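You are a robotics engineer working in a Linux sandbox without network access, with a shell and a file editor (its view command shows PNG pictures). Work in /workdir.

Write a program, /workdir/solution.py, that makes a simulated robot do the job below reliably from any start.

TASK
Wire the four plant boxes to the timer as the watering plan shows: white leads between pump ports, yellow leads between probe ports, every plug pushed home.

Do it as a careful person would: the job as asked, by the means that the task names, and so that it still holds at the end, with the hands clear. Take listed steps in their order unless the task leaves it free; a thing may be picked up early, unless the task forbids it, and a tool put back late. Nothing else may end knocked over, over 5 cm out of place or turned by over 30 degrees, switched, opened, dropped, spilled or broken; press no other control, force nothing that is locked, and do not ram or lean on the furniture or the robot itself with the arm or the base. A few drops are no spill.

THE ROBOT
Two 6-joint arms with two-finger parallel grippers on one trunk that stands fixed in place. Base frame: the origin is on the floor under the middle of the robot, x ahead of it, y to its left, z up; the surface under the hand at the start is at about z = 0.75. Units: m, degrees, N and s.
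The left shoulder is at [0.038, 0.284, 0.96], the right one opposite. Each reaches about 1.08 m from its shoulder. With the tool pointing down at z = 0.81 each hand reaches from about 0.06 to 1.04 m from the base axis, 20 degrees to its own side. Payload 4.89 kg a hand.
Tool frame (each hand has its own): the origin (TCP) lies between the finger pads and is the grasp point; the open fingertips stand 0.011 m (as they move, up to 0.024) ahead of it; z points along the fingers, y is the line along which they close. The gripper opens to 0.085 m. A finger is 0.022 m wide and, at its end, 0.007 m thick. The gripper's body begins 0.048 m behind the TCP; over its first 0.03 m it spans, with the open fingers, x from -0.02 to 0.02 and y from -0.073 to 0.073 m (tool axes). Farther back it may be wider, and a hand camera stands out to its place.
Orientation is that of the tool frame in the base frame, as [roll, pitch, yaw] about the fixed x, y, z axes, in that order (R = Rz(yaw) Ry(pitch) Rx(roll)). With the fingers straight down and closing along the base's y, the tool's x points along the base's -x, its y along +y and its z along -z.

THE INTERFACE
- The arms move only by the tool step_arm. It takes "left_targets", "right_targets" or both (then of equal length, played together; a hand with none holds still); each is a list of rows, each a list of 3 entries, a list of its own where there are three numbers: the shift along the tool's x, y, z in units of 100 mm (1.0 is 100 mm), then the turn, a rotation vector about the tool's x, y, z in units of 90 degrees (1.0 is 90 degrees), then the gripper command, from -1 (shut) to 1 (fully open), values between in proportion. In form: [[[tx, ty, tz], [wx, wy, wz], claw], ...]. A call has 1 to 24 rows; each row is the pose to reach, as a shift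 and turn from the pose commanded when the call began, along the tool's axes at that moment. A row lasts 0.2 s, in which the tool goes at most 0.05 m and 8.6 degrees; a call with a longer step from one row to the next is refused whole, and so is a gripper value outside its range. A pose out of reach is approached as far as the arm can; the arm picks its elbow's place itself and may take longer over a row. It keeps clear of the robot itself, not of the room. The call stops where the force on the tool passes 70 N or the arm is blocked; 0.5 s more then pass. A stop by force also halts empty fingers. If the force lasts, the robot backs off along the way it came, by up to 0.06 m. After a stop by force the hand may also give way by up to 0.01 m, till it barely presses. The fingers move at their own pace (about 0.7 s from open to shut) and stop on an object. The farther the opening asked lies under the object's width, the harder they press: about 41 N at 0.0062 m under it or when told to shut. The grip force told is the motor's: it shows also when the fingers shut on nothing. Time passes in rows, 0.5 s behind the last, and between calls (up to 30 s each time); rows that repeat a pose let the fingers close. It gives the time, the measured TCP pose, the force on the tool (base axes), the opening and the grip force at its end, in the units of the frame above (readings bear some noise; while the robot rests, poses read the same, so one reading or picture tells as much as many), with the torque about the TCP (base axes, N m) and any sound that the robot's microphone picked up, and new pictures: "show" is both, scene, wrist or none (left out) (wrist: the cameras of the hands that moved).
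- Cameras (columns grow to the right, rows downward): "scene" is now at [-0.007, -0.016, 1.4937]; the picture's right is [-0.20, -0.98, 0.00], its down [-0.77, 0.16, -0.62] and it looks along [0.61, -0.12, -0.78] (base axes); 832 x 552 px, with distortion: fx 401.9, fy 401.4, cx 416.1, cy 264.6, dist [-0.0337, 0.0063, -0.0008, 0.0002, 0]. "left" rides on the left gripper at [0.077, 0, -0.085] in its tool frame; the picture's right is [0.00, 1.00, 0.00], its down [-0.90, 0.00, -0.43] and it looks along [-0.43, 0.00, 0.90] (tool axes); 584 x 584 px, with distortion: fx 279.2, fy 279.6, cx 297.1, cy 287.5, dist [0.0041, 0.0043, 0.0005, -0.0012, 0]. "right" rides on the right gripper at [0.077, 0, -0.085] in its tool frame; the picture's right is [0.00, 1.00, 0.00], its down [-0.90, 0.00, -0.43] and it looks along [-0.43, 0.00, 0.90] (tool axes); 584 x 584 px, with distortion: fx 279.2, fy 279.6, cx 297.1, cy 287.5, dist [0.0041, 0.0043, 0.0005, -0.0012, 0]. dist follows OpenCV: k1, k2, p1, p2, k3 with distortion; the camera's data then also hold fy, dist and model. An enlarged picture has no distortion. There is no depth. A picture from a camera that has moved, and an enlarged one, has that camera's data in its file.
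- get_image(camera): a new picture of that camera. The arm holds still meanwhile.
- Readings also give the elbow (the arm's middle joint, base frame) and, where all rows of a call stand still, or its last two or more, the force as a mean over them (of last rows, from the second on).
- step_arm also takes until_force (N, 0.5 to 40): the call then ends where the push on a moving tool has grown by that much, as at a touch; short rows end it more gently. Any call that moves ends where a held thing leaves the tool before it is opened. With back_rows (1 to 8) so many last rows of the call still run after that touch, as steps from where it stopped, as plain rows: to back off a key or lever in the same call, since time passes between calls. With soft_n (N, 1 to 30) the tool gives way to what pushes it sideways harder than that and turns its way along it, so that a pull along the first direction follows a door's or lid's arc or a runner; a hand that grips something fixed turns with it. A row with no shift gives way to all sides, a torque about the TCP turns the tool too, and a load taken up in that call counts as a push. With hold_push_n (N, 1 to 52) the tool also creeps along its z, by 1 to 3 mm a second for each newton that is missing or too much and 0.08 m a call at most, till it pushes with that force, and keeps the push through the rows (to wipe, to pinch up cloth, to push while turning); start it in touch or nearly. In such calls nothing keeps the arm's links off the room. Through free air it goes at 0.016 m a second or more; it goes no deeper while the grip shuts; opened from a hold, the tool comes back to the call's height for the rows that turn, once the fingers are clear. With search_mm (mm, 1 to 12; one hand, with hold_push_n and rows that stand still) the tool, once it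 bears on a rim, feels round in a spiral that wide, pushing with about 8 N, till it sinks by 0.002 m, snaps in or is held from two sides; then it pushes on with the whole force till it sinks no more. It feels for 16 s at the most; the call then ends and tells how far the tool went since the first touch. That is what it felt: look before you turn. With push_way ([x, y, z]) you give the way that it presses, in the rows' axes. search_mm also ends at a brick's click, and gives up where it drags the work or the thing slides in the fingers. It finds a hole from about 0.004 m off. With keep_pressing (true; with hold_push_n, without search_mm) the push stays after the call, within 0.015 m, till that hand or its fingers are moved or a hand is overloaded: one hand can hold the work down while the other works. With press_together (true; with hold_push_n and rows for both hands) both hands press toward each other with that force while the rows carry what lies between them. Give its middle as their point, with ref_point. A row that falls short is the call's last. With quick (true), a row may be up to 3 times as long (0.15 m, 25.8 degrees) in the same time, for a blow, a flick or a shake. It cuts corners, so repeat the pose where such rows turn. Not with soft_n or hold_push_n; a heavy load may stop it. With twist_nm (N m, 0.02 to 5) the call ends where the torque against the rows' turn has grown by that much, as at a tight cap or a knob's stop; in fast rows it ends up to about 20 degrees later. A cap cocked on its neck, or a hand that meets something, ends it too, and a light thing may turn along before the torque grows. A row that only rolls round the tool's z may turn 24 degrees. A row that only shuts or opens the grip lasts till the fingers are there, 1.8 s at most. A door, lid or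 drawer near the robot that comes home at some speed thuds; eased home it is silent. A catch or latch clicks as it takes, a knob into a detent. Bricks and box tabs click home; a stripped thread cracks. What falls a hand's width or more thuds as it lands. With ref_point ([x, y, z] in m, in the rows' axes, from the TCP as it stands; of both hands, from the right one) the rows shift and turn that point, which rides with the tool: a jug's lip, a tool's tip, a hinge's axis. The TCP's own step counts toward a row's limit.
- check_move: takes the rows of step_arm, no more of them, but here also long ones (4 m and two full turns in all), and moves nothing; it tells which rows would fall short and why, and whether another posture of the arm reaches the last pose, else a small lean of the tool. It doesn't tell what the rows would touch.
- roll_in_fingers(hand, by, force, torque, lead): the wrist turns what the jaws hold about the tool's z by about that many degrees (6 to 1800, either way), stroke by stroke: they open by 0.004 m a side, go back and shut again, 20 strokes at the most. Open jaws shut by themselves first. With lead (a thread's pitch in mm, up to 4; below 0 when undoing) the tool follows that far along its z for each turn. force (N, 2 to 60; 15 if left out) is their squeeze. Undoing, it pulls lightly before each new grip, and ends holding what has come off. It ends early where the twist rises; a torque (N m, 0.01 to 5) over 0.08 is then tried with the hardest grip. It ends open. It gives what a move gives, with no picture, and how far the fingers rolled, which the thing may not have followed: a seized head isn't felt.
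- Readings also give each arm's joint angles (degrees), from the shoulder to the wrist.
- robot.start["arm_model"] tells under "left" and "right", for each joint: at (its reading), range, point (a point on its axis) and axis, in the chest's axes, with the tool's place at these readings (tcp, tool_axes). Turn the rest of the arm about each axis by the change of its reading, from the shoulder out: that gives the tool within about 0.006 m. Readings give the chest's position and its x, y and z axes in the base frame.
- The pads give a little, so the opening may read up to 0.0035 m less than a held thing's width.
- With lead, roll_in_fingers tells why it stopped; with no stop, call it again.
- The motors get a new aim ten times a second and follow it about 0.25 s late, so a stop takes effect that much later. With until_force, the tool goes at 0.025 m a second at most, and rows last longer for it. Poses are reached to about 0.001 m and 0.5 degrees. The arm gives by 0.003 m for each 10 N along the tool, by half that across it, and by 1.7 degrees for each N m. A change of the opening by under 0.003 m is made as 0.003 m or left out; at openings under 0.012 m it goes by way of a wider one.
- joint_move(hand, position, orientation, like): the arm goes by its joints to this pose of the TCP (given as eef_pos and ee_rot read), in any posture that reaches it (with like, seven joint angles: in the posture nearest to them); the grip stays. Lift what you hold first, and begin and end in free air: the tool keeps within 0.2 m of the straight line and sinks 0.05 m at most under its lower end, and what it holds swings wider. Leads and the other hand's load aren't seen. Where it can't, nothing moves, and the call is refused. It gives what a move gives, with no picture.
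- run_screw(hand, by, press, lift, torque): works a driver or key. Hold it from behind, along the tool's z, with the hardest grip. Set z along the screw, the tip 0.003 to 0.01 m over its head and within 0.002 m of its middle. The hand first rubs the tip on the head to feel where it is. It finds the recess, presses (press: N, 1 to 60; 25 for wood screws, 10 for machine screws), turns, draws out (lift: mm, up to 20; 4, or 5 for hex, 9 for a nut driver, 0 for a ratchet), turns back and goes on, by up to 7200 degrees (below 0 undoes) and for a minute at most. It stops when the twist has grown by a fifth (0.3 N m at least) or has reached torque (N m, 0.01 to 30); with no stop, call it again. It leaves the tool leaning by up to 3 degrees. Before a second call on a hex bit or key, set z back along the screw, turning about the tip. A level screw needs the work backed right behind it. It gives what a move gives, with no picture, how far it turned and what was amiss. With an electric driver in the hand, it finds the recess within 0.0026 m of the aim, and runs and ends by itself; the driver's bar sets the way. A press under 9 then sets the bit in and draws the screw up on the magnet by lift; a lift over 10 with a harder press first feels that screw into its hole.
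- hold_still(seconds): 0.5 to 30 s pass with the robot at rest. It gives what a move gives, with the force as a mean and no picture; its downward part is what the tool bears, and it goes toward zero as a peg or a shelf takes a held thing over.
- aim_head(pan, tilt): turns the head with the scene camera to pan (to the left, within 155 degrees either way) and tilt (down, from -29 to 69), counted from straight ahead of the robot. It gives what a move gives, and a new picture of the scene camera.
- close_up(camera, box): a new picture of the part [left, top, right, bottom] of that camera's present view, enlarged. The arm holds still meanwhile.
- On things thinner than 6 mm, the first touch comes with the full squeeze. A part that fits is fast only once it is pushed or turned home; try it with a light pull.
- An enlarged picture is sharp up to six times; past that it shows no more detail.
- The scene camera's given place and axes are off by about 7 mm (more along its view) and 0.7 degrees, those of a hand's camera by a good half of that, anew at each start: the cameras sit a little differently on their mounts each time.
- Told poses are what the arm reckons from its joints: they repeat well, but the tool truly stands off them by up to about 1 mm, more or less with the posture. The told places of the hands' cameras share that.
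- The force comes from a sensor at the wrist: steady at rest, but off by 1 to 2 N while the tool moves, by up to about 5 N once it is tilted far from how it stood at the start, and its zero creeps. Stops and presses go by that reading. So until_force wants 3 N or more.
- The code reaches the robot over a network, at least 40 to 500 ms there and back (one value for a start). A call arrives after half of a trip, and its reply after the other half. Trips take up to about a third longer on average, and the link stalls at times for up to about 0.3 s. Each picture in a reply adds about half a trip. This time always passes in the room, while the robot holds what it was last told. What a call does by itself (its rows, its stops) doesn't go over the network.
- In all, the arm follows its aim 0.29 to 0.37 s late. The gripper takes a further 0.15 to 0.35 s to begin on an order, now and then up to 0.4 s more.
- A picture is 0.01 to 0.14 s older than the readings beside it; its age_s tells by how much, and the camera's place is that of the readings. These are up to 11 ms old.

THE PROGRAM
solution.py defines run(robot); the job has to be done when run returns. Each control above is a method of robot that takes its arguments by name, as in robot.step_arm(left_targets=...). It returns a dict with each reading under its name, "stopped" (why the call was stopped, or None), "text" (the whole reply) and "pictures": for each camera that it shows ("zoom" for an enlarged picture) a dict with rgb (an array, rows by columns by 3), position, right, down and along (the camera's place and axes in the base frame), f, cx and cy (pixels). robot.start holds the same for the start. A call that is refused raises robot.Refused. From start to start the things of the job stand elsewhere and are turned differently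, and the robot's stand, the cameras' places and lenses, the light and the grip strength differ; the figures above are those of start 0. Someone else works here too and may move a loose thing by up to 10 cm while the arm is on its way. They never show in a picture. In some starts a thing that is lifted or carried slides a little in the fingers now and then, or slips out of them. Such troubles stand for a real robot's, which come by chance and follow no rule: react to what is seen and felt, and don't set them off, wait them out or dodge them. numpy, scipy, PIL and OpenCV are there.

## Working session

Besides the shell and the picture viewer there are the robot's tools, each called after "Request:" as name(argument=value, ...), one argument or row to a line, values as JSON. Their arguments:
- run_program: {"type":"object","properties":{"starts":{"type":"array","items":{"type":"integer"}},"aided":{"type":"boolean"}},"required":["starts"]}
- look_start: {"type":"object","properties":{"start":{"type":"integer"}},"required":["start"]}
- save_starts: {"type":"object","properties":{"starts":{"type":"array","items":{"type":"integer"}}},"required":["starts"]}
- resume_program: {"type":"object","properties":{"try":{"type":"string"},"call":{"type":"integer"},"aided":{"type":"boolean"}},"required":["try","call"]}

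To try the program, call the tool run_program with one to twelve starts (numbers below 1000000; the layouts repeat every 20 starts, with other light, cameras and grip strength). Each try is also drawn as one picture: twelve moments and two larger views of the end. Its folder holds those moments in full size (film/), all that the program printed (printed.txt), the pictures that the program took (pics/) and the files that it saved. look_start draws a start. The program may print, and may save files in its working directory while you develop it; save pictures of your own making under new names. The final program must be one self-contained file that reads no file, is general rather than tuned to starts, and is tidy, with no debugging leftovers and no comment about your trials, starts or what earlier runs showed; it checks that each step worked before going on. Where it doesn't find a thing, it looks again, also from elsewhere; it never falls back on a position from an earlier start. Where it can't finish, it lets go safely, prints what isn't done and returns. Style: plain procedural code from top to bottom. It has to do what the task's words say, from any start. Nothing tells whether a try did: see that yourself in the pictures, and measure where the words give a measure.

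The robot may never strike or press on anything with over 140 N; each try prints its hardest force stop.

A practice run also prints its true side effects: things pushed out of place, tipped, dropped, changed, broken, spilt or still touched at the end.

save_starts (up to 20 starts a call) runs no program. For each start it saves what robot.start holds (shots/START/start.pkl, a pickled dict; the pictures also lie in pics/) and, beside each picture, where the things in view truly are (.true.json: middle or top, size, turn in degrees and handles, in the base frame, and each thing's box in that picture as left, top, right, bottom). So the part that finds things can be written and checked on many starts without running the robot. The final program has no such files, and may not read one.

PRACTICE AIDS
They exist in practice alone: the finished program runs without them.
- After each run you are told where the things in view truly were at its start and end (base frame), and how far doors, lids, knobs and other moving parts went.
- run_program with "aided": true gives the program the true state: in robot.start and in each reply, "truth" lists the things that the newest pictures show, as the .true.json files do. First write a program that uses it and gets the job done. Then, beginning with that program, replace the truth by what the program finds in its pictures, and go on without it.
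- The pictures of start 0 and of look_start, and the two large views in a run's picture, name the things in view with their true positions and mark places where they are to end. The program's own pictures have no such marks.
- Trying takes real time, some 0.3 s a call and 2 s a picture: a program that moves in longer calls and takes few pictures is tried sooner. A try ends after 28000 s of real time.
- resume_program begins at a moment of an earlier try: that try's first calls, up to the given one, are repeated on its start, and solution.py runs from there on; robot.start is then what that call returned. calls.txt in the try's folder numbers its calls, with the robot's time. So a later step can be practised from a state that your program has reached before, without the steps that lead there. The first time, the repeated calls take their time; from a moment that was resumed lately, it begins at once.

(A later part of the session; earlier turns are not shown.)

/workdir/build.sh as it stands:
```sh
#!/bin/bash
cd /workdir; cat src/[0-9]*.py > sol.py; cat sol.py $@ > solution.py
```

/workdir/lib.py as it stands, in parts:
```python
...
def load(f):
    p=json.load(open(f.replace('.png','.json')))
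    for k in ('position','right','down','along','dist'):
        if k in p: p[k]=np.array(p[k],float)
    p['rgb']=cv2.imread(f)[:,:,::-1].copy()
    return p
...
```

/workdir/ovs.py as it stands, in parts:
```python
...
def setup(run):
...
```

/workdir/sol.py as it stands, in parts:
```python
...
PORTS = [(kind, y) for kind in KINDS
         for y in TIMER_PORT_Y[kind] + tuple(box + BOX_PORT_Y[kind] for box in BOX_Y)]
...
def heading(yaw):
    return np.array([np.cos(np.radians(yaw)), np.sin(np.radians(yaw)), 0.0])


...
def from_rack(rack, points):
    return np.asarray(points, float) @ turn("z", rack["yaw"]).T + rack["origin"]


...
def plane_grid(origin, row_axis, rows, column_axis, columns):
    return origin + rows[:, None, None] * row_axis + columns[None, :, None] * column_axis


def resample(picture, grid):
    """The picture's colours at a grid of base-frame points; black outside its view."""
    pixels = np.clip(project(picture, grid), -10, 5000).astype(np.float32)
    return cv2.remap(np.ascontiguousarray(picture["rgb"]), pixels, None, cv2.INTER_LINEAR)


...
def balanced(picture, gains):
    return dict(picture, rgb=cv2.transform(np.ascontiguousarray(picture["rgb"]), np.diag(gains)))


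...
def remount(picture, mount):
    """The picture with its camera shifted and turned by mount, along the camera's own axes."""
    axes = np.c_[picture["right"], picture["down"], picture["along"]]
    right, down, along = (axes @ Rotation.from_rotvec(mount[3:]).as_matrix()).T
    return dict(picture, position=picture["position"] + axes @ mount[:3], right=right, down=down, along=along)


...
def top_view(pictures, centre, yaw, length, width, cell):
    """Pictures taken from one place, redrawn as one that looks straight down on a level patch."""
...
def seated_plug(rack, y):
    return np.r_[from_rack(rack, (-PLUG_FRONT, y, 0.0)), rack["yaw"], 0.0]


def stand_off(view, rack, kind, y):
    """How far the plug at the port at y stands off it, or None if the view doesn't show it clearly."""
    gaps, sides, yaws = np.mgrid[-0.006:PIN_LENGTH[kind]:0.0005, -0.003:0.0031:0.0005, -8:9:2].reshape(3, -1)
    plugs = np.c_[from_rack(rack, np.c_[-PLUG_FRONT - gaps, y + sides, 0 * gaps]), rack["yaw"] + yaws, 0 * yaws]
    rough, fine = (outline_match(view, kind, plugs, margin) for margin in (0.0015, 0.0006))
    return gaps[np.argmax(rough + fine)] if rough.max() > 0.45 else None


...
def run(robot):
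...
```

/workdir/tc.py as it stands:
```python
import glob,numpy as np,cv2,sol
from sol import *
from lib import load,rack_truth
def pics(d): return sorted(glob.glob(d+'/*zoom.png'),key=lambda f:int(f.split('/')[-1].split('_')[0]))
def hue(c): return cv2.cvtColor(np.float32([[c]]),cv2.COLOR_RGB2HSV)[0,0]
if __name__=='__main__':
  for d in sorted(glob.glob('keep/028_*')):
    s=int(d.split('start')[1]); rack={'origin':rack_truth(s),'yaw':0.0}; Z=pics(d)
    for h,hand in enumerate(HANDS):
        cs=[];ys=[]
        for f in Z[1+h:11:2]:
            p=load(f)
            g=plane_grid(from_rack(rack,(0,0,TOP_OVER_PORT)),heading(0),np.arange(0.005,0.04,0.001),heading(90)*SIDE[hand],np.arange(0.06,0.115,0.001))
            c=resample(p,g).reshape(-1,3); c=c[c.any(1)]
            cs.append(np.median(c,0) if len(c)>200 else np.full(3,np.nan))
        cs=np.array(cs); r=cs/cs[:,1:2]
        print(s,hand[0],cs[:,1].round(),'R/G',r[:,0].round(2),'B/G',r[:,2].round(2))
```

```bash
cd /workdir && python3 summ.py runs/035_*; ls runs/035_start111/film; ./build.sh; cp -r src src_036; cmp sol.py solution.py
```

```text
== runs/035_start111
c21 pr -105a: R 21.3 lift hold ok | c51 pr 152b: L 18.2 hold ok | c75 pu 105a: L 18.3 lift ok | c100 pu -152b: R 18.5 ok | c119 pr -45a: L 17.7 lift ok | c144 pr 227b: L 18.4 hold ok | c168 pu 45a: L 17.9 lift ok | c193 pu -227b: R 18.3 ok | c212 pu 184a: L 18.5 ok | c232 pu 15b: L 18.6 ok | c251 pr -184a: R 18.6 ok | c271 pr -15b: R 18.6 ok | c290 pu 259a: L 18.0 hold ok | c314 pu 75b: L 18.0 ok | c333 pr -259a: R 18.7 hold ok | c357 pr -75b: R 18.6 hold ok | 
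inspect 0.0 -0.5 -0.5 -1.0 0.0 -0.5 -0.5 -0.5 -0.5 -0.5 -0.5 -0.5 0.0 0.5 -0.5 0.0 | 
All eight leads are plugged in as the plan shows. | 
rack now {origin:[0.7902 0.0656 0.7860],yaw:2.0000,boxes:(FERN, LILY, PILEA, POTHOS)}
== runs/035_start112
c21 pr -105a: R 18.7 lift hold ok | c51 pr 152b: L 17.8 ok | c70 pu 105a: L 17.7 lift hold ok | c100 pu -152b: R 18.7 ok | c119 pr -45a: R 18.3 lift ok | c144 pr 227b: L 18.3 ok | c163 pu 45a: R 18.7 lift ok | c188 pu -227b: R 18.2 ok | c207 pu 184a: L 18.0 hold ok | c232 pu 15b: L 17.7 lay X | c252 pu 15b: R 18.1 ok | c271 pr -184a: R 18.2 ok | c291 pr -15b: R 18.6 ok | c310 pu 259a: L 18.0 hold ok | c334 pu 75b: L 18.1 hold ok | c358 pr -259a: R 18.0 hold ok | c382 pr -75b: R 18.3 ok | 
inspect 0.0 -0.5 0.0 -0.5 0.0 0.0 0.0 0.0 0.0 0.0 0.0 0.0 0.0 0.5 -0.5 0.0 | 
All eight leads are plugged in as the plan shows. | 
rack now {origin:[0.8520 -0.0820 0.7860],yaw:0.0000,boxes:(FERN, LILY, PILEA, POTHOS)}
00_0s.png
01_33s.png
02_94s.png
03_140s.png
04_181s.png
05_285s.png
06_365s.png
07_529s.png
08_673s.png
09_938s.png
10_1109s.png
11_1188s.png
```

View /workdir/runs/035_start112/film.png

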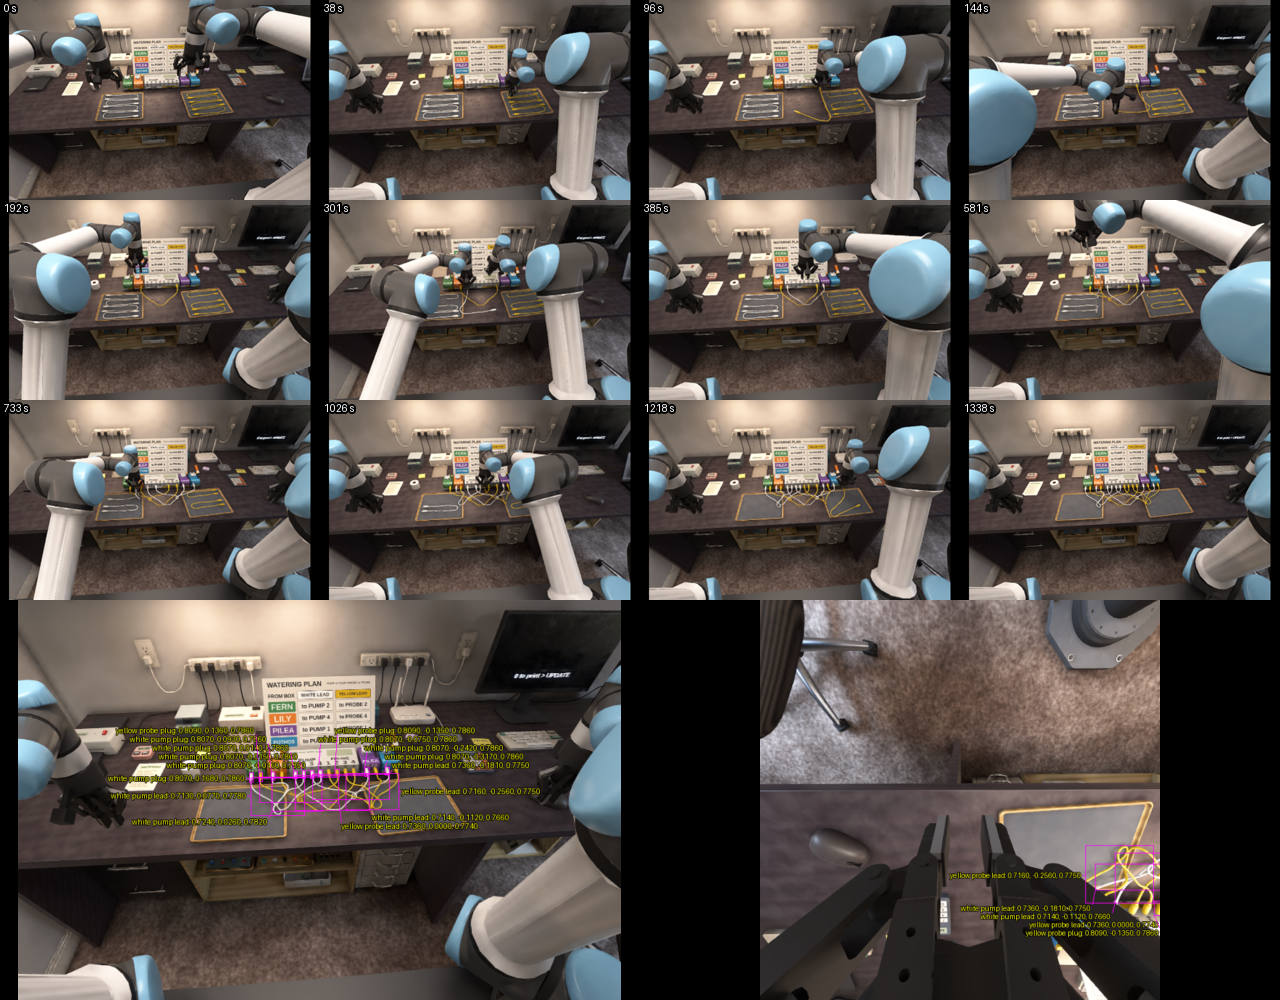

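Request:
run_program(
  starts=[113,114,115,116,117,118,119,120,121,122,123,124],
)

```text
start 113: the program ran to its end; ended at 1200 s after 385 calls; force stops 0; side effects: none; picture: runs/036_start113/film.png
truly, at the start (base frame, m): white pump lead middle [0.539, 0.26, 0.758]; white pump plug middle [0.515, 0.145, 0.761], turned 178.0 degrees; white pump plug middle [0.553, 0.144, 0.761], turned 178.0 degrees; white pump lead middle [0.589, 0.223, 0.758]; white pump plug middle [0.575, 0.34, 0.761], turned -2.0 degrees; white pump plug middle [0.613, 0.339, 0.761], turned -2.0 degrees; white pump lead middle [0.643, 0.256, 0.758]; white pump plug middle [0.619, 0.141, 0.761], turned 178.0 degrees; white pump plug middle [0.657, 0.139, 0.761], turned 178.0 degrees; white pump lead middle [0.693, 0.219, 0.758]; white pump plug middle [0.679, 0.336, 0.761], turned -2.0 degrees; white pump plug middle [0.717, 0.335, 0.761], turned -2.0 degrees; yellow probe lead middle [0.546, -0.343, 0.758]; yellow probe plug middle [0.52, -0.226, 0.761], turned 3.0 degrees; yellow probe plug middle [0.558, -0.224, 0.761], turned 3.0 degrees; yellow probe lead middle [0.596, -0.305, 0.758]
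truly, at the end (base frame, m): white pump lead middle [0.69, -0.131, 0.774]; white pump plug middle [0.757, 0.004, 0.786], turned -88.0 degrees; white pump plug middle [0.757, -0.267, 0.786], turned -91.0 degrees; white pump lead middle [0.665, 0.126, 0.776]; white pump plug middle [0.757, 0.035, 0.786], turned -91.0 degrees; white pump plug middle [0.757, 0.218, 0.786], turned -89.0 degrees; white pump lead middle [0.664, -0.063, 0.766]; white pump plug middle [0.757, -0.192, 0.786], turned -92.0 degrees; white pump plug middle [0.757, 0.064, 0.786], turned -88.0 degrees; white pump lead middle [0.691, 0.083, 0.776]; white pump plug middle [0.757, -0.025, 0.787], turned -89.0 degrees; white pump plug middle [0.757, 0.144, 0.786], turned -92.0 degrees; yellow probe lead middle [0.689, 0.05, 0.774]; yellow probe plug middle [0.759, -0.085, 0.786], turned -90.0 degrees; yellow probe plug middle [0.759, 0.186, 0.786], turned -89.0 degrees; yellow probe lead middle [0.666, -0.206, 0.775]
All eight leads are plugged in as the plan shows.

start 114: the program ran to its end; ended at 1144 s after 380 calls; force stops 0; side effects: none; picture: runs/036_start114/film.png
truly, at the start (base frame, m): white pump lead middle [0.498, 0.201, 0.758]; white pump plug middle [0.479, 0.084, 0.761], turned -180.0 degrees; white pump plug middle [0.517, 0.085, 0.761], turned -180.0 degrees; white pump lead middle [0.549, 0.166, 0.758]; white pump plug middle [0.53, 0.282, 0.761], turned 0.0 degrees; white pump plug middle [0.568, 0.282, 0.761], turned 0.0 degrees; white pump lead middle [0.602, 0.201, 0.758]; white pump plug middle [0.583, 0.085, 0.761], turned -180.0 degrees; white pump plug middle [0.621, 0.085, 0.761], turned -180.0 degrees; white pump lead middle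 [0.653, 0.166, 0.758]; white pump plug middle [0.634, 0.282, 0.761], turned 0.0 degrees; white pump plug middle [0.672, 0.282, 0.761], turned 0.0 degrees; yellow probe lead middle [0.487, -0.397, 0.758]; yellow probe plug middle [0.461, -0.28, 0.761], turned 3.0 degrees; yellow probe plug middle [0.499, -0.278, 0.761], turned 3.0 degrees; yellow probe lead middle [0.536, -0.359, 0.758]
truly, at the end (base frame, m): white pump lead middle [0.643, -0.183, 0.774]; white pump plug middle [0.707, -0.046, 0.786], turned -89.0 degrees; white pump plug middle [0.707, -0.317, 0.786], turned -92.0 degrees; white pump lead middle [0.616, 0.076, 0.775]; white pump plug middle [0.707, -0.015, 0.786], turned -91.0 degrees; white pump plug middle [0.707, 0.168, 0.786], turned -89.0 degrees; white pump lead middle [0.614, -0.112, 0.767]; white pump plug middle [0.707, -0.242, 0.786], turned -92.0 degrees; white pump plug middle [0.707, 0.014, 0.786], turned -89.0 degrees; white pump lead middle [0.646, 0.029, 0.774]; white pump plug middle [0.707, -0.076, 0.787], turned -89.0 degrees; white pump plug middle [0.707, 0.094, 0.786], turned -91.0 degrees; yellow probe lead middle [0.64, -0.001, 0.775]; yellow probe plug middle [0.709, -0.135, 0.786], turned -90.0 degrees; yellow probe plug middle [0.709, 0.136, 0.786], turned -89.0 degrees; yellow probe lead middle [0.615, -0.257, 0.776]
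All eight leads are plugged in as the plan shows.

start 115: the program ran to its end; ended at 1182 s after 382 calls; force stops 0; side effects: none; picture: runs/036_start115/film.png
truly, at the start (base frame, m): white pump lead middle [0.444, 0.358, 0.758]; white pump plug middle [0.428, 0.241, 0.761], turned -178.0 degrees; white pump plug middle [0.466, 0.242, 0.761], turned -179.0 degrees; white pump lead middle [0.497, 0.324, 0.758]; white pump plug middle [0.475, 0.44, 0.761], turned 2.0 degrees; white pump plug middle [0.513, 0.441, 0.761], turned 2.0 degrees; white pump lead middle [0.548, 0.36, 0.758]; white pump plug middle [0.532, 0.244, 0.761], turned -178.0 degrees; white pump plug middle [0.57, 0.245, 0.761], turned -179.0 degrees; white pump lead middle [0.601, 0.327, 0.758]; white pump plug middle [0.579, 0.442, 0.761], turned 2.0 degrees; white pump plug middle [0.617, 0.443, 0.761], turned 1.0 degrees; yellow probe lead middle [0.444, -0.238, 0.758]; yellow probe plug middle [0.425, -0.119, 0.761], turned 0.0 degrees; yellow probe plug middle [0.463, -0.119, 0.761], turned 0.0 degrees; yellow probe lead middle [0.496, -0.203, 0.758]
truly, at the end (base frame, m): white pump lead middle [0.591, -0.032, 0.774]; white pump plug middle [0.657, 0.104, 0.785], turned -89.0 degrees; white pump plug middle [0.657, -0.167, 0.786], turned -92.0 degrees; white pump lead middle [0.566, 0.225, 0.776]; white pump plug middle [0.657, 0.135, 0.786], turned -91.0 degrees; white pump plug middle [0.657, 0.318, 0.786], turned -89.0 degrees; white pump lead middle [0.564, 0.037, 0.766]; white pump plug middle [0.657, -0.092, 0.786], turned -92.0 degrees; white pump plug middle [0.657, 0.164, 0.786], turned -88.0 degrees; white pump lead middle [0.599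, 0.188, 0.781]; white pump plug middle [0.657, 0.075, 0.787], turned -91.0 degrees; white pump plug middle [0.657, 0.244, 0.786], turned -89.0 degrees; yellow probe lead middle [0.592, 0.152, 0.774]; yellow probe plug middle [0.659, 0.015, 0.786], turned -90.0 degrees; yellow probe plug middle [0.659, 0.287, 0.786], turned -89.0 degrees; yellow probe lead middle [0.566, -0.106, 0.776]
All eight leads are plugged in as the plan shows.

start 116: the program ran to its end; ended at 1113 s after 367 calls; force stops 0; side effects: none; picture: runs/036_start116/film.png
truly, at the start (base frame, m): white pump lead middle [0.444, 0.207, 0.758]; white pump plug middle [0.425, 0.091, 0.761], turned 180.0 degrees; white pump plug middle [0.463, 0.091, 0.761], turned 180.0 degrees; white pump lead middle [0.496, 0.172, 0.758]; white pump plug middle [0.477, 0.289, 0.761], turned 0.0 degrees; white pump plug middle [0.515, 0.289, 0.761], turned 0.0 degrees; white pump lead middle [0.548, 0.207, 0.758]; white pump plug middle [0.529, 0.091, 0.761], turned 180.0 degrees; white pump plug middle [0.567, 0.091, 0.761], turned 180.0 degrees; white pump lead middle [0.6, 0.172, 0.758]; white pump plug middle [0.581, 0.288, 0.761], turned 0.0 degrees; white pump plug middle [0.619, 0.288, 0.761], turned 0.0 degrees; yellow probe lead middle [0.444, -0.388, 0.758]; yellow probe plug middle [0.425, -0.269, 0.761], turned 0.0 degrees; yellow probe plug middle [0.463, -0.269, 0.761], turned 0.0 degrees; yellow probe lead middle [0.496, -0.353, 0.758]
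truly, at the end (base frame, m): white pump lead middle [0.596, -0.183, 0.775]; white pump plug middle [0.657, -0.046, 0.786], turned -89.0 degrees; white pump plug middle [0.657, -0.317, 0.786], turned -92.0 degrees; white pump lead middle [0.566, 0.076, 0.775]; white pump plug middle [0.657, -0.015, 0.786], turned -92.0 degrees; white pump plug middle [0.657, 0.169, 0.786], turned -89.0 degrees; white pump lead middle [0.564, -0.111, 0.767]; white pump plug middle [0.657, -0.242, 0.786], turned -92.0 degrees; white pump plug middle [0.657, 0.014, 0.785], turned -88.0 degrees; white pump lead middle [0.596, 0.03, 0.773]; white pump plug middle [0.657, -0.075, 0.787], turned -90.0 degrees; white pump plug middle [0.657, 0.094, 0.786], turned -90.0 degrees; yellow probe lead middle [0.591, 0.0, 0.772]; yellow probe plug middle [0.659, -0.135, 0.786], turned -90.0 degrees; yellow probe plug middle [0.659, 0.136, 0.786], turned -89.0 degrees; yellow probe lead middle [0.566, -0.255, 0.777]
All eight leads are plugged in as the plan shows.

start 117: the program ran to its end; ended at 1224 s after 395 calls; force stops 0; side effects: none; picture: runs/036_start117/film.png
truly, at the start (base frame, m): white pump lead middle [0.491, 0.317, 0.758]; white pump plug middle [0.465, 0.202, 0.761], turned 177.0 degrees; white pump plug middle [0.503, 0.2, 0.761], turned 177.0 degrees; white pump lead middle [0.541, 0.279, 0.758]; white pump plug middle [0.528, 0.397, 0.761], turned -3.0 degrees; white pump plug middle [0.566, 0.394, 0.761], turned -3.0 degrees; white pump lead middle [0.595, 0.311, 0.758]; white pump plug middle [0.569, 0.197, 0.761], turned 177.0 degrees; white pump plug middle [0.607, 0.195, 0.761], turned 177.0 degrees; white pump lead middle [0.644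, 0.274, 0.758]; white pump plug middle [0.632, 0.391, 0.761], turned -3.0 degrees; white pump plug middle [0.67, 0.389, 0.761], turned -3.0 degrees; yellow probe lead middle [0.494, -0.288, 0.758]; yellow probe plug middle [0.475, -0.169, 0.761], turned 0.0 degrees; yellow probe plug middle [0.513, -0.169, 0.761], turned 0.0 degrees; yellow probe lead middle [0.546, -0.253, 0.758]
truly, at the end (base frame, m): white pump lead middle [0.642, -0.082, 0.774]; white pump plug middle [0.707, 0.054, 0.785], turned -89.0 degrees; white pump plug middle [0.707, -0.217, 0.786], turned -92.0 degrees; white pump lead middle [0.616, 0.176, 0.775]; white pump plug middle [0.707, 0.085, 0.786], turned -91.0 degrees; white pump plug middle [0.707, 0.268, 0.786], turned -89.0 degrees; white pump lead middle [0.614, -0.012, 0.765]; white pump plug middle [0.707, -0.142, 0.786], turned -92.0 degrees; white pump plug middle [0.707, 0.114, 0.785], turned -88.0 degrees; white pump lead middle [0.643, 0.133, 0.776]; white pump plug middle [0.707, 0.024, 0.787], turned -89.0 degrees; white pump plug middle [0.707, 0.194, 0.786], turned -91.0 degrees; yellow probe lead middle [0.641, 0.1, 0.773]; yellow probe plug middle [0.709, -0.035, 0.786], turned -90.0 degrees; yellow probe plug middle [0.709, 0.237, 0.786], turned -89.0 degrees; yellow probe lead middle [0.615, -0.156, 0.777]
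All eight leads are plugged in as the plan shows.

start 118: the program ran to its end; ended at 1208 s after 382 calls; force stops 0; side effects: none; picture: runs/036_start118/film.png
truly, at the start (base frame, m): white pump lead middle [0.499, 0.307, 0.758]; white pump plug middle [0.476, 0.192, 0.761], turned 178.0 degrees; white pump plug middle [0.514, 0.191, 0.761], turned 178.0 degrees; white pump lead middle [0.549, 0.271, 0.758]; white pump plug middle [0.534, 0.388, 0.761], turned -2.0 degrees; white pump plug middle [0.572, 0.386, 0.761], turned -2.0 degrees; white pump lead middle [0.603, 0.304, 0.758]; white pump plug middle [0.58, 0.189, 0.761], turned 178.0 degrees; white pump plug middle [0.618, 0.188, 0.761], turned 178.0 degrees; white pump lead middle [0.653, 0.268, 0.758]; white pump plug middle [0.638, 0.384, 0.761], turned -2.0 degrees; white pump plug middle [0.676, 0.383, 0.761], turned -2.0 degrees; yellow probe lead middle [0.494, -0.288, 0.758]; yellow probe plug middle [0.475, -0.169, 0.761], turned 0.0 degrees; yellow probe plug middle [0.513, -0.169, 0.761], turned 0.0 degrees; yellow probe lead middle [0.546, -0.253, 0.758]
truly, at the end (base frame, m): white pump lead middle [0.642, -0.081, 0.774]; white pump plug middle [0.707, 0.054, 0.786], turned -89.0 degrees; white pump plug middle [0.707, -0.217, 0.786], turned -92.0 degrees; white pump lead middle [0.616, 0.176, 0.775]; white pump plug middle [0.707, 0.085, 0.786], turned -91.0 degrees; white pump plug middle [0.707, 0.268, 0.786], turned -89.0 degrees; white pump lead middle [0.614, -0.012, 0.766]; white pump plug middle [0.707, -0.142, 0.786], turned -92.0 degrees; white pump plug middle [0.707, 0.114, 0.785], turned -88.0 degrees; white pump lead middle [0.645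, 0.131, 0.774]; white pump plug middle [0.707, 0.024, 0.787], turned -89.0 degrees; white pump plug middle [0.707, 0.194, 0.786], turned -91.0 degrees; yellow probe lead middle [0.643, 0.101, 0.774]; yellow probe plug middle [0.709, -0.035, 0.786], turned -90.0 degrees; yellow probe plug middle [0.709, 0.237, 0.786], turned -89.0 degrees; yellow probe lead middle [0.616, -0.156, 0.776]
All eight leads are plugged in as the plan shows.

start 119: the program ran to its end; ended at 1248 s after 387 calls; force stops 0; side effects: none; picture: runs/036_start119/film.png
truly, at the start (base frame, m): white pump lead middle [0.501, 0.364, 0.758]; white pump plug middle [0.481, 0.248, 0.761], turned 180.0 degrees; white pump plug middle [0.519, 0.248, 0.761], turned 180.0 degrees; white pump lead middle [0.553, 0.329, 0.758]; white pump plug middle [0.534, 0.445, 0.761], turned 0.0 degrees; white pump plug middle [0.572, 0.445, 0.761], turned 0.0 degrees; white pump lead middle [0.605, 0.363, 0.758]; white pump plug middle [0.585, 0.247, 0.761], turned 180.0 degrees; white pump plug middle [0.623, 0.247, 0.761], turned 180.0 degrees; white pump lead middle [0.657, 0.328, 0.758]; white pump plug middle [0.638, 0.444, 0.761], turned 0.0 degrees; white pump plug middle [0.676, 0.444, 0.761], turned 0.0 degrees; yellow probe lead middle [0.494, -0.238, 0.758]; yellow probe plug middle [0.475, -0.119, 0.761], turned 0.0 degrees; yellow probe plug middle [0.513, -0.119, 0.761], turned 0.0 degrees; yellow probe lead middle [0.546, -0.203, 0.758]
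truly, at the end (base frame, m): white pump lead middle [0.639, -0.031, 0.775]; white pump plug middle [0.707, 0.104, 0.785], turned -90.0 degrees; white pump plug middle [0.707, -0.167, 0.786], turned -92.0 degrees; white pump lead middle [0.615, 0.226, 0.777]; white pump plug middle [0.707, 0.135, 0.786], turned -91.0 degrees; white pump plug middle [0.707, 0.318, 0.786], turned -89.0 degrees; white pump lead middle [0.614, 0.037, 0.767]; white pump plug middle [0.707, -0.092, 0.786], turned -92.0 degrees; white pump plug middle [0.707, 0.164, 0.785], turned -88.0 degrees; white pump lead middle [0.65, 0.189, 0.781]; white pump plug middle [0.707, 0.075, 0.787], turned -91.0 degrees; white pump plug middle [0.707, 0.244, 0.786], turned -89.0 degrees; yellow probe lead middle [0.642, 0.151, 0.774]; yellow probe plug middle [0.709, 0.015, 0.786], turned -91.0 degrees; yellow probe plug middle [0.709, 0.286, 0.786], turned -89.0 degrees; yellow probe lead middle [0.615, -0.106, 0.777]
All eight leads are plugged in as the plan shows.

start 120: the program ran to its end; ended at 1238 s after 407 calls; force stops 0; side effects: none; picture: runs/036_start120/film.png
truly, at the start (base frame, m): white pump lead middle [0.444, 0.157, 0.758]; white pump plug middle [0.425, 0.041, 0.761], turned 180.0 degrees; white pump plug middle [0.463, 0.041, 0.761], turned 180.0 degrees; white pump lead middle [0.496, 0.122, 0.758]; white pump plug middle [0.477, 0.239, 0.761], turned 0.0 degrees; white pump plug middle [0.515, 0.239, 0.761], turned 0.0 degrees; white pump lead middle [0.548, 0.157, 0.758]; white pump plug middle [0.529, 0.041, 0.761], turned 180.0 degrees; white pump plug middle [0.567, 0.041, 0.761], turned 180.0 degrees; white pump lead middle [0.6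, 0.122, 0.758]; white pump plug middle [0.581, 0.238, 0.761], turned 0.0 degrees; white pump plug middle [0.619, 0.238, 0.761], turned 0.0 degrees; yellow probe lead middle [0.444, -0.438, 0.758]; yellow probe plug middle [0.425, -0.319, 0.761], turned 0.0 degrees; yellow probe plug middle [0.463, -0.319, 0.761], turned 0.0 degrees; yellow probe lead middle [0.496, -0.403, 0.758]
truly, at the end (base frame, m): white pump lead middle [0.592, -0.232, 0.774]; white pump plug middle [0.657, -0.096, 0.785], turned -89.0 degrees; white pump plug middle [0.657, -0.367, 0.786], turned -92.0 degrees; white pump lead middle [0.565, 0.026, 0.776]; white pump plug middle [0.657, -0.065, 0.786], turned -91.0 degrees; white pump plug middle [0.657, 0.118, 0.786], turned -88.0 degrees; white pump lead middle [0.564, -0.161, 0.765]; white pump plug middle [0.657, -0.292, 0.786], turned -92.0 degrees; white pump plug middle [0.657, -0.036, 0.785], turned -89.0 degrees; white pump lead middle [0.58, -0.027, 0.778]; white pump plug middle [0.657, -0.125, 0.787], turned -90.0 degrees; white pump plug middle [0.657, 0.043, 0.786], turned -89.0 degrees; yellow probe lead middle [0.589, -0.049, 0.772]; yellow probe plug middle [0.659, -0.185, 0.786], turned -90.0 degrees; yellow probe plug middle [0.659, 0.086, 0.786], turned -89.0 degrees; yellow probe lead middle [0.565, -0.306, 0.776]
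All eight leads are plugged in as the plan shows.

start 121: the program ran to its end; ended at 1366 s after 402 calls; force stops 0; side effects: none; picture: runs/036_start121/film.png
truly, at the start (base frame, m): white pump lead middle [0.549, 0.3, 0.758]; white pump plug middle [0.53, 0.184, 0.761], turned 180.0 degrees; white pump plug middle [0.568, 0.184, 0.761], turned 180.0 degrees; white pump lead middle [0.601, 0.265, 0.758]; white pump plug middle [0.582, 0.381, 0.761], turned 0.0 degrees; white pump plug middle [0.62, 0.381, 0.761], turned 0.0 degrees; white pump lead middle [0.653, 0.299, 0.758]; white pump plug middle [0.634, 0.183, 0.761], turned 180.0 degrees; white pump plug middle [0.672, 0.183, 0.761], turned 180.0 degrees; white pump lead middle [0.705, 0.264, 0.758]; white pump plug middle [0.686, 0.381, 0.761], turned 0.0 degrees; white pump plug middle [0.724, 0.38, 0.761], turned 0.0 degrees; yellow probe lead middle [0.544, -0.288, 0.758]; yellow probe plug middle [0.525, -0.169, 0.761], turned 0.0 degrees; yellow probe plug middle [0.563, -0.169, 0.761], turned 0.0 degrees; yellow probe lead middle [0.596, -0.253, 0.758]
truly, at the end (base frame, m): white pump lead middle [0.693, -0.082, 0.774]; white pump plug middle [0.757, 0.054, 0.785], turned -89.0 degrees; white pump plug middle [0.757, -0.217, 0.786], turned -92.0 degrees; white pump lead middle [0.666, 0.176, 0.775]; white pump plug middle [0.757, 0.085, 0.786], turned -91.0 degrees; white pump plug middle [0.757, 0.268, 0.786], turned -89.0 degrees; white pump lead middle [0.664, -0.012, 0.765]; white pump plug middle [0.757, -0.142, 0.786], turned -92.0 degrees; white pump plug middle [0.757, 0.114, 0.786], turned -88.0 degrees; white pump lead middle [0.696, 0.128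, 0.774]; white pump plug middle [0.757, 0.024, 0.787], turned -89.0 degrees; white pump plug middle [0.757, 0.194, 0.786], turned -90.0 degrees; yellow probe lead middle [0.692, 0.1, 0.774]; yellow probe plug middle [0.759, -0.035, 0.786], turned -90.0 degrees; yellow probe plug middle [0.759, 0.236, 0.786], turned -89.0 degrees; yellow probe lead middle [0.666, -0.156, 0.776]
All eight leads are plugged in as the plan shows.

start 122: the program ran to its end; ended at 1209 s after 377 calls; force stops 0; side effects: none; picture: runs/036_start122/film.png
truly, at the start (base frame, m): white pump lead middle [0.45, 0.202, 0.758]; white pump plug middle [0.432, 0.086, 0.761], turned -179.0 degrees; white pump plug middle [0.47, 0.086, 0.761], turned -179.0 degrees; white pump lead middle [0.502, 0.168, 0.758]; white pump plug middle [0.482, 0.284, 0.761], turned 1.0 degrees; white pump plug middle [0.52, 0.284, 0.761], turned 1.0 degrees; white pump lead middle [0.554, 0.203, 0.758]; white pump plug middle [0.536, 0.087, 0.761], turned -179.0 degrees; white pump plug middle [0.574, 0.088, 0.761], turned -179.0 degrees; white pump lead middle [0.606, 0.169, 0.758]; white pump plug middle [0.586, 0.285, 0.761], turned 1.0 degrees; white pump plug middle [0.624, 0.286, 0.761], turned 1.0 degrees; yellow probe lead middle [0.441, -0.396, 0.758]; yellow probe plug middle [0.418, -0.278, 0.761], turned 1.0 degrees; yellow probe plug middle [0.457, -0.277, 0.761], turned 1.0 degrees; yellow probe lead middle [0.491, -0.36, 0.758]
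truly, at the end (base frame, m): white pump lead middle [0.594, -0.183, 0.775]; white pump plug middle [0.657, -0.046, 0.786], turned -89.0 degrees; white pump plug middle [0.657, -0.317, 0.786], turned -92.0 degrees; white pump lead middle [0.566, 0.076, 0.775]; white pump plug middle [0.657, -0.015, 0.786], turned -91.0 degrees; white pump plug middle [0.657, 0.168, 0.786], turned -89.0 degrees; white pump lead middle [0.564, -0.112, 0.767]; white pump plug middle [0.657, -0.242, 0.786], turned -92.0 degrees; white pump plug middle [0.657, 0.014, 0.785], turned -88.0 degrees; white pump lead middle [0.597, 0.031, 0.773]; white pump plug middle [0.657, -0.075, 0.787], turned -89.0 degrees; white pump plug middle [0.657, 0.094, 0.786], turned -90.0 degrees; yellow probe lead middle [0.59, -0.001, 0.772]; yellow probe plug middle [0.659, -0.135, 0.786], turned -90.0 degrees; yellow probe plug middle [0.659, 0.136, 0.786], turned -89.0 degrees; yellow probe lead middle [0.565, -0.255, 0.778]
All eight leads are plugged in as the plan shows.

start 123: the program ran to its end; ended at 1265 s after 397 calls; force stops 0; side effects: none; picture: runs/036_start123/film.png
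truly, at the start (base frame, m): white pump lead middle [0.494, 0.207, 0.758]; white pump plug middle [0.475, 0.091, 0.761], turned 180.0 degrees; white pump plug middle [0.513, 0.091, 0.761], turned 180.0 degrees; white pump lead middle [0.546, 0.172, 0.758]; white pump plug middle [0.527, 0.289, 0.761], turned 0.0 degrees; white pump plug middle [0.565, 0.288, 0.761], turned 0.0 degrees; white pump lead middle [0.598, 0.207, 0.758]; white pump plug middle [0.579, 0.091, 0.761], turned 180.0 degrees; white pump plug middle [0.617, 0.091, 0.761], turned 180.0 degrees; white pump lead middle [0.65, 0.172, 0.758]; white pump plug middle [0.631, 0.288, 0.761], turned 0.0 degrees; white pump plug middle [0.669, 0.288, 0.761], turned 0.0 degrees; yellow probe lead middle [0.494, -0.388, 0.758]; yellow probe plug middle [0.475, -0.269, 0.761], turned 0.0 degrees; yellow probe plug middle [0.513, -0.269, 0.761], turned 0.0 degrees; yellow probe lead middle [0.546, -0.353, 0.758]
truly, at the end (base frame, m): white pump lead middle [0.638, -0.182, 0.776]; white pump plug middle [0.707, -0.046, 0.785], turned -89.0 degrees; white pump plug middle [0.707, -0.317, 0.786], turned -92.0 degrees; white pump lead middle [0.615, 0.076, 0.775]; white pump plug middle [0.707, -0.015, 0.786], turned -91.0 degrees; white pump plug middle [0.707, 0.168, 0.786], turned -89.0 degrees; white pump lead middle [0.614, -0.111, 0.767]; white pump plug middle [0.707, -0.242, 0.786], turned -92.0 degrees; white pump plug middle [0.707, 0.014, 0.785], turned -89.0 degrees; white pump lead middle [0.63, 0.024, 0.776]; white pump plug middle [0.707, -0.075, 0.787], turned -90.0 degrees; white pump plug middle [0.707, 0.093, 0.786], turned -89.0 degrees; yellow probe lead middle [0.639, 0.001, 0.772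]; yellow probe plug middle [0.709, -0.135, 0.786], turned -90.0 degrees; yellow probe plug middle [0.709, 0.136, 0.786], turned -89.0 degrees; yellow probe lead middle [0.616, -0.256, 0.776]
All eight leads are plugged in as the plan shows.

start 124: the program ran to its end; ended at 1266 s after 390 calls; force stops 0; side effects: none; picture: runs/036_start124/film.png
truly, at the start (base frame, m): white pump lead middle [0.492, 0.282, 0.758]; white pump plug middle [0.462, 0.168, 0.761], turned 175.0 degrees; white pump plug middle [0.5, 0.165, 0.761], turned 175.0 degrees; white pump lead middle [0.54, 0.242, 0.758]; white pump plug middle [0.533, 0.36, 0.761], turned -5.0 degrees; white pump plug middle [0.571, 0.356, 0.761], turned -5.0 degrees; white pump lead middle [0.596, 0.272, 0.758]; white pump plug middle [0.566, 0.159, 0.761], turned 175.0 degrees; white pump plug middle [0.603, 0.155, 0.761], turned 175.0 degrees; white pump lead middle [0.644, 0.232, 0.758]; white pump plug middle [0.636, 0.35, 0.761], turned -5.0 degrees; white pump plug middle [0.674, 0.346, 0.761], turned -5.0 degrees; yellow probe lead middle [0.5, -0.342, 0.758]; yellow probe plug middle [0.478, -0.225, 0.761], turned 2.0 degrees; yellow probe plug middle [0.516, -0.224, 0.761], turned 2.0 degrees; yellow probe lead middle [0.551, -0.306, 0.758]
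truly, at the end (base frame, m): white pump lead middle [0.641, -0.131, 0.774]; white pump plug middle [0.707, 0.004, 0.785], turned -89.0 degrees; white pump plug middle [0.707, -0.267, 0.786], turned -92.0 degrees; white pump lead middle [0.612, 0.128, 0.778]; white pump plug middle [0.707, 0.035, 0.786], turned -91.0 degrees; white pump plug middle [0.707, 0.218, 0.786], turned -88.0 degrees; white pump lead middle [0.614, -0.063, 0.766]; white pump plug middle [0.707, -0.192, 0.786], turned -92.0 degrees; white pump plug middle [0.707, 0.064, 0.786], turned -88.0 degrees; white pump lead middle [0.641, 0.087, 0.779]; white pump plug middle [0.707, -0.025, 0.787], turned -90.0 degrees; white pump plug middle [0.707, 0.144, 0.786], turned -91.0 degrees; yellow probe lead middle [0.642, 0.052, 0.775]; yellow probe plug middle [0.709, -0.085, 0.786], turned -90.0 degrees; yellow probe plug middle [0.709, 0.187, 0.786], turned -89.0 degrees; yellow probe lead middle [0.617, -0.205, 0.776]
All eight leads are plugged in as the plan shows.
```

```bash
cd /workdir; for s in 113 114 115 116 117 118 119 120 121 122 123 124; do echo $s $(ls runs/036_start$s/pics 2>/dev/null | wc -l) $(ls runs/036_start$s/film | tail -1) $(cat runs/036_start$s/printed.txt); done; cat ti2.py | head -40; cat tk.py | head -30; cat mont.py; tail -12 runs/036_start113/calls.txt
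```

```text
113 218 11_1200s.png All eight leads are plugged in as the plan shows.
114 218 11_1144s.png All eight leads are plugged in as the plan shows.
115 214 11_1182s.png All eight leads are plugged in as the plan shows.
116 214 11_1113s.png All eight leads are plugged in as the plan shows.
117 218 11_1224s.png All eight leads are plugged in as the plan shows.
118 214 11_1208s.png All eight leads are plugged in as the plan shows.
119 214 11_1248s.png All eight leads are plugged in as the plan shows.
120 214 11_1238s.png All eight leads are plugged in as the plan shows.
121 214 11_1366s.png All eight leads are plugged in as the plan shows.
122 214 11_1209s.png All eight leads are plugged in as the plan shows.
123 214 11_1265s.png All eight leads are plugged in as the plan shows.
124 218 11_1266s.png All eight leads are plugged in as the plan shows.
import pickle,sys,numpy as np,time
from sol import *
for f in sys.argv[1:]:
  for o in pickle.load(open(f,'rb')):
    rack=o['rack']; pl=seated_plug(rack,o['middle']); t=time.time()
    view=top_view([o['pic']],pl[:3],pl[3],0.15,0.15,0.0004)
    F=lambda g:None if g is None else round(g*1000,1)
    P=[(k,y) for k,y in sorted(PORTS,key=lambda p:-p[1]) if abs(y-o['middle'])<0.06]
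    print(o['yaw'],[F(stand_off(view,rack,k,y)) for k,y in P],'between',[F(stand_off(view,rack,kk,y-0.015)) for k,y in P[:3] for kk in KINDS],round(time.time()-t,2))
from tc import *
import sys
def scenes(d): return sorted(glob.glob(d+'/*scene.png'),key=lambda f:int(f.split('/')[-1].split('_')[0]))
def calib_hand(P,rough,hand):
    rack,mount,S,N,miss=rough,np.zeros(6),[],[],9
    for p in P:
        ports=match_ports(remount(p,mount),rack,0.16*SIDE[hand],0.02) if S else first_ports(p,rough,0.16*SIDE[hand])
        N.append(len(ports[0]))
        if N[-1]: S.append((p,*ports)); rack,mount,miss=fit_rack(S,rough)
    return rack,mount,S,N,miss
def replay(d):
    s=int(d.split('start')[1].split('/')[0]); sc=load(scenes(d)[1]); G=colour_gains(sc['rgb']); rough=find_rack(balanced(sc,G)); Z=pics(d)
    out=f"{s} rough {((rough['origin']-rack_truth(s))*1000).round()[:2]} {rough['yaw']} "; rng=np.random.default_rng(s)
    for h,hand in enumerate(HANDS):
        P=[load(f) for f in Z[1+h:11:2]]; rack,mount,S,N,miss=calib_hand(P,rough,hand)
        out+=f" {hand[0]} {''.join(map(str,N))} {miss*1000:.2f} {((from_rack(rack,(0,0.16*SIDE[hand],0))-[0,0.16*SIDE[hand],0]-rack_truth(s))*1000).round(1)}"
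        bad=[]
        for k in range(8):
            e=rng.uniform(-1,1,3)*[0.045,0.025,5]; ys,px=first_ports(P[0],dict(rough,origin=rack_truth(s)+[e[0],e[1],0],yaw=e[2]),0.16*SIDE[hand])
            if not len(ys): bad.append(('none',*(e*[1000,1000,1]).round().tolist()))
            elif abs(project(remount(P[0],mount),from_rack(rack,np.outer(ys,[0,1,0])))-px).max()>8: bad.append(('WRONG',len(ys),*(e*[1000,1000,1]).round().tolist()))
        out+=f" {bad or ''}"
    return out
if __name__=='__main__':
    from multiprocessing import Pool
    for l in Pool(2).imap(replay,sorted(glob.glob('runs/02[58]_*/pics')+glob.glob('runs/034_*/pics'))): print(l,flush=True)
import sys,cv2,numpy as np
def mont(files,out,cols=3,size=560):
    ims=[]
    for f in files:
        im=cv2.imread(f) if isinstance(f,str) else f
        s=size/max(im.shape[:2]); im=cv2.resize(im,None,fx=s,fy=s,interpolation=cv2.INTER_AREA if s<1 else cv2.INTER_CUBIC)
        if isinstance(f,str): cv2.putText(im,f.split('/')[-1],(3,14),0,0.5,(0,255,0),1)
        ims.append(im)
    H=max(i.shape[0] for i in ims);W=max(i.shape[1] for i in ims)
    rows=(len(ims)+cols-1)//cols
    M=np.zeros((H*rows,W*min(cols,len(ims)),3),np.uint8)
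    for k,im in enumerate(ims): M[k//cols*H:k//cols*H+im.shape[0],k%cols*W:k%cols*W+im.shape[1]]=im
    cv2.imwrite(out,M)
if __name__=='__main__': mont(sys.argv[3:],'/workdir/v/a.png',int(sys.argv[1]),int(sys.argv[2]))
374 1173.2 s step_arm
375 1175.0 s step_arm
376 1183.9 s step_arm
377 1187.3 s step_arm
378 1187.5 s close_up
379 1189.6 s step_arm
380 1189.7 s close_up
381 1193.4 s step_arm
382 1193.5 s close_up
383 1195.6 s step_arm
384 1195.8 s close_up
385 1200.3 s step_arm
```

```bash
cd /workdir && cat > strip.py <<'E'
from ovs import *
from multiprocessing import Pool
def one(run):
    ZC,cal=setup(run); cs=sorted(ZC)[-4:]; parts=[]; G=[]
    for c,(hand,middle) in zip(cs,(("left", 0.205), ("left", 0.06), ("right", -0.06), ("right", -0.205))):
        rack,mount,g=cal[hand]; p=remount(balanced(load(ZC[c]),g),mount); pl=seated_plug(rack,middle)
        v=sol.top_view([p],pl[:3],pl[3],0.15,0.15,0.0004)
        G+=[stand_off(v,rack,k,y) for k,y in sorted(PORTS,key=lambda p:-p[1]) if abs(y-middle)<0.06]
        grid=plane_grid(from_rack(rack,(0,middle,0)),-heading(rack['yaw']),np.arange(-0.012,0.03,0.0003),-heading(rack['yaw']+90),np.arange(-0.066,0.066,0.0003))
        parts.append(resample(p,grid)[:,:,::-1])
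    im=np.ascontiguousarray(np.hstack(parts)).astype(np.uint8); cv2.putText(im,run[-3:],(3,14),0,0.5,(0,255,0),1)
    return im,run+' '+' '.join('None' if x is None else f'{x*1000:.1f}' for x in G)
if __name__=='__main__':
    R=Pool(2).map(one,[x[5:] for x in sys.argv[1:]])
    for _,l in R: print(l)
    cv2.imwrite('v/a.png',np.vstack([im for im,_ in R]))
E
python3 strip.py runs/036_*; python3 -c "
import cv2;print(cv2.imread('/workdir/runs/036_start113/film/11_1200s.png').shape)"; ls runs/036_start113/pics | tail -12
```

```text
036_start113 0.5 0.0 0.0 0.0 0.5 0.5 0.5 0.5 0.5 0.0 0.5 0.5 0.5 -0.5 0.5 0.0
036_start114 0.0 0.0 0.0 -0.5 1.0 0.5 0.5 1.0 0.0 0.0 0.0 0.0 -4.0 -1.0 -0.5 -1.0
036_start115 0.5 -0.5 -0.5 -1.0 0.5 0.5 0.5 0.5 0.0 0.5 0.5 0.0 0.5 0.0 0.5 0.0
036_start116 0.0 0.0 0.0 -0.5 0.5 0.5 0.0 0.5 -1.0 -0.5 -0.5 -1.0 -0.5 -0.5 0.5 0.0
036_start117 0.0 -0.5 -0.5 -1.0 0.5 0.5 0.5 0.0 -2.0 -2.0 -2.0 -1.0 -1.5 -1.5 -0.5 -1.0
036_start118 0.5 0.0 0.0 -1.0 0.5 0.0 0.0 0.0 0.5 0.0 0.5 0.5 0.0 -0.5 0.0 -0.5
036_start119 0.5 0.5 0.0 0.0 0.5 0.5 0.5 0.5 -1.0 -1.0 -0.5 -0.5 0.5 -0.5 0.5 0.0
036_start120 -0.5 -0.5 -0.5 -0.5 -0.5 -0.5 -0.5 0.0 -0.5 -0.5 -0.5 -0.5 0.0 -1.0 0.0 -0.5
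036_start121 0.5 0.0 0.5 0.0 0.5 0.0 0.0 0.5 -2.5 -2.0 -2.0 -2.0 -0.5 -1.0 0.0 -1.0
036_start122 0.5 0.0 -0.5 -0.5 0.0 -0.5 -0.5 -0.5 -0.5 -0.5 -1.0 -1.0 -3.0 -0.5 -0.5 -1.0
036_start123 0.5 0.5 0.5 0.5 0.5 0.5 0.5 0.5 0.0 0.0 0.0 0.0 0.0 -0.5 0.5 -0.5
036_start124 -0.5 -1.0 -1.5 -1.5 0.5 0.0 -0.5 0.0 0.5 0.0 0.5 0.5 1.0 0.0 1.0 0.5
(400, 640, 3)
411_zoom.json
411_zoom.png
414_zoom.json
414_zoom.png
426_zoom.json
426_zoom.png
428_zoom.json
428_zoom.png
430_zoom.json
430_zoom.png
432_zoom.json
432_zoom.png
```

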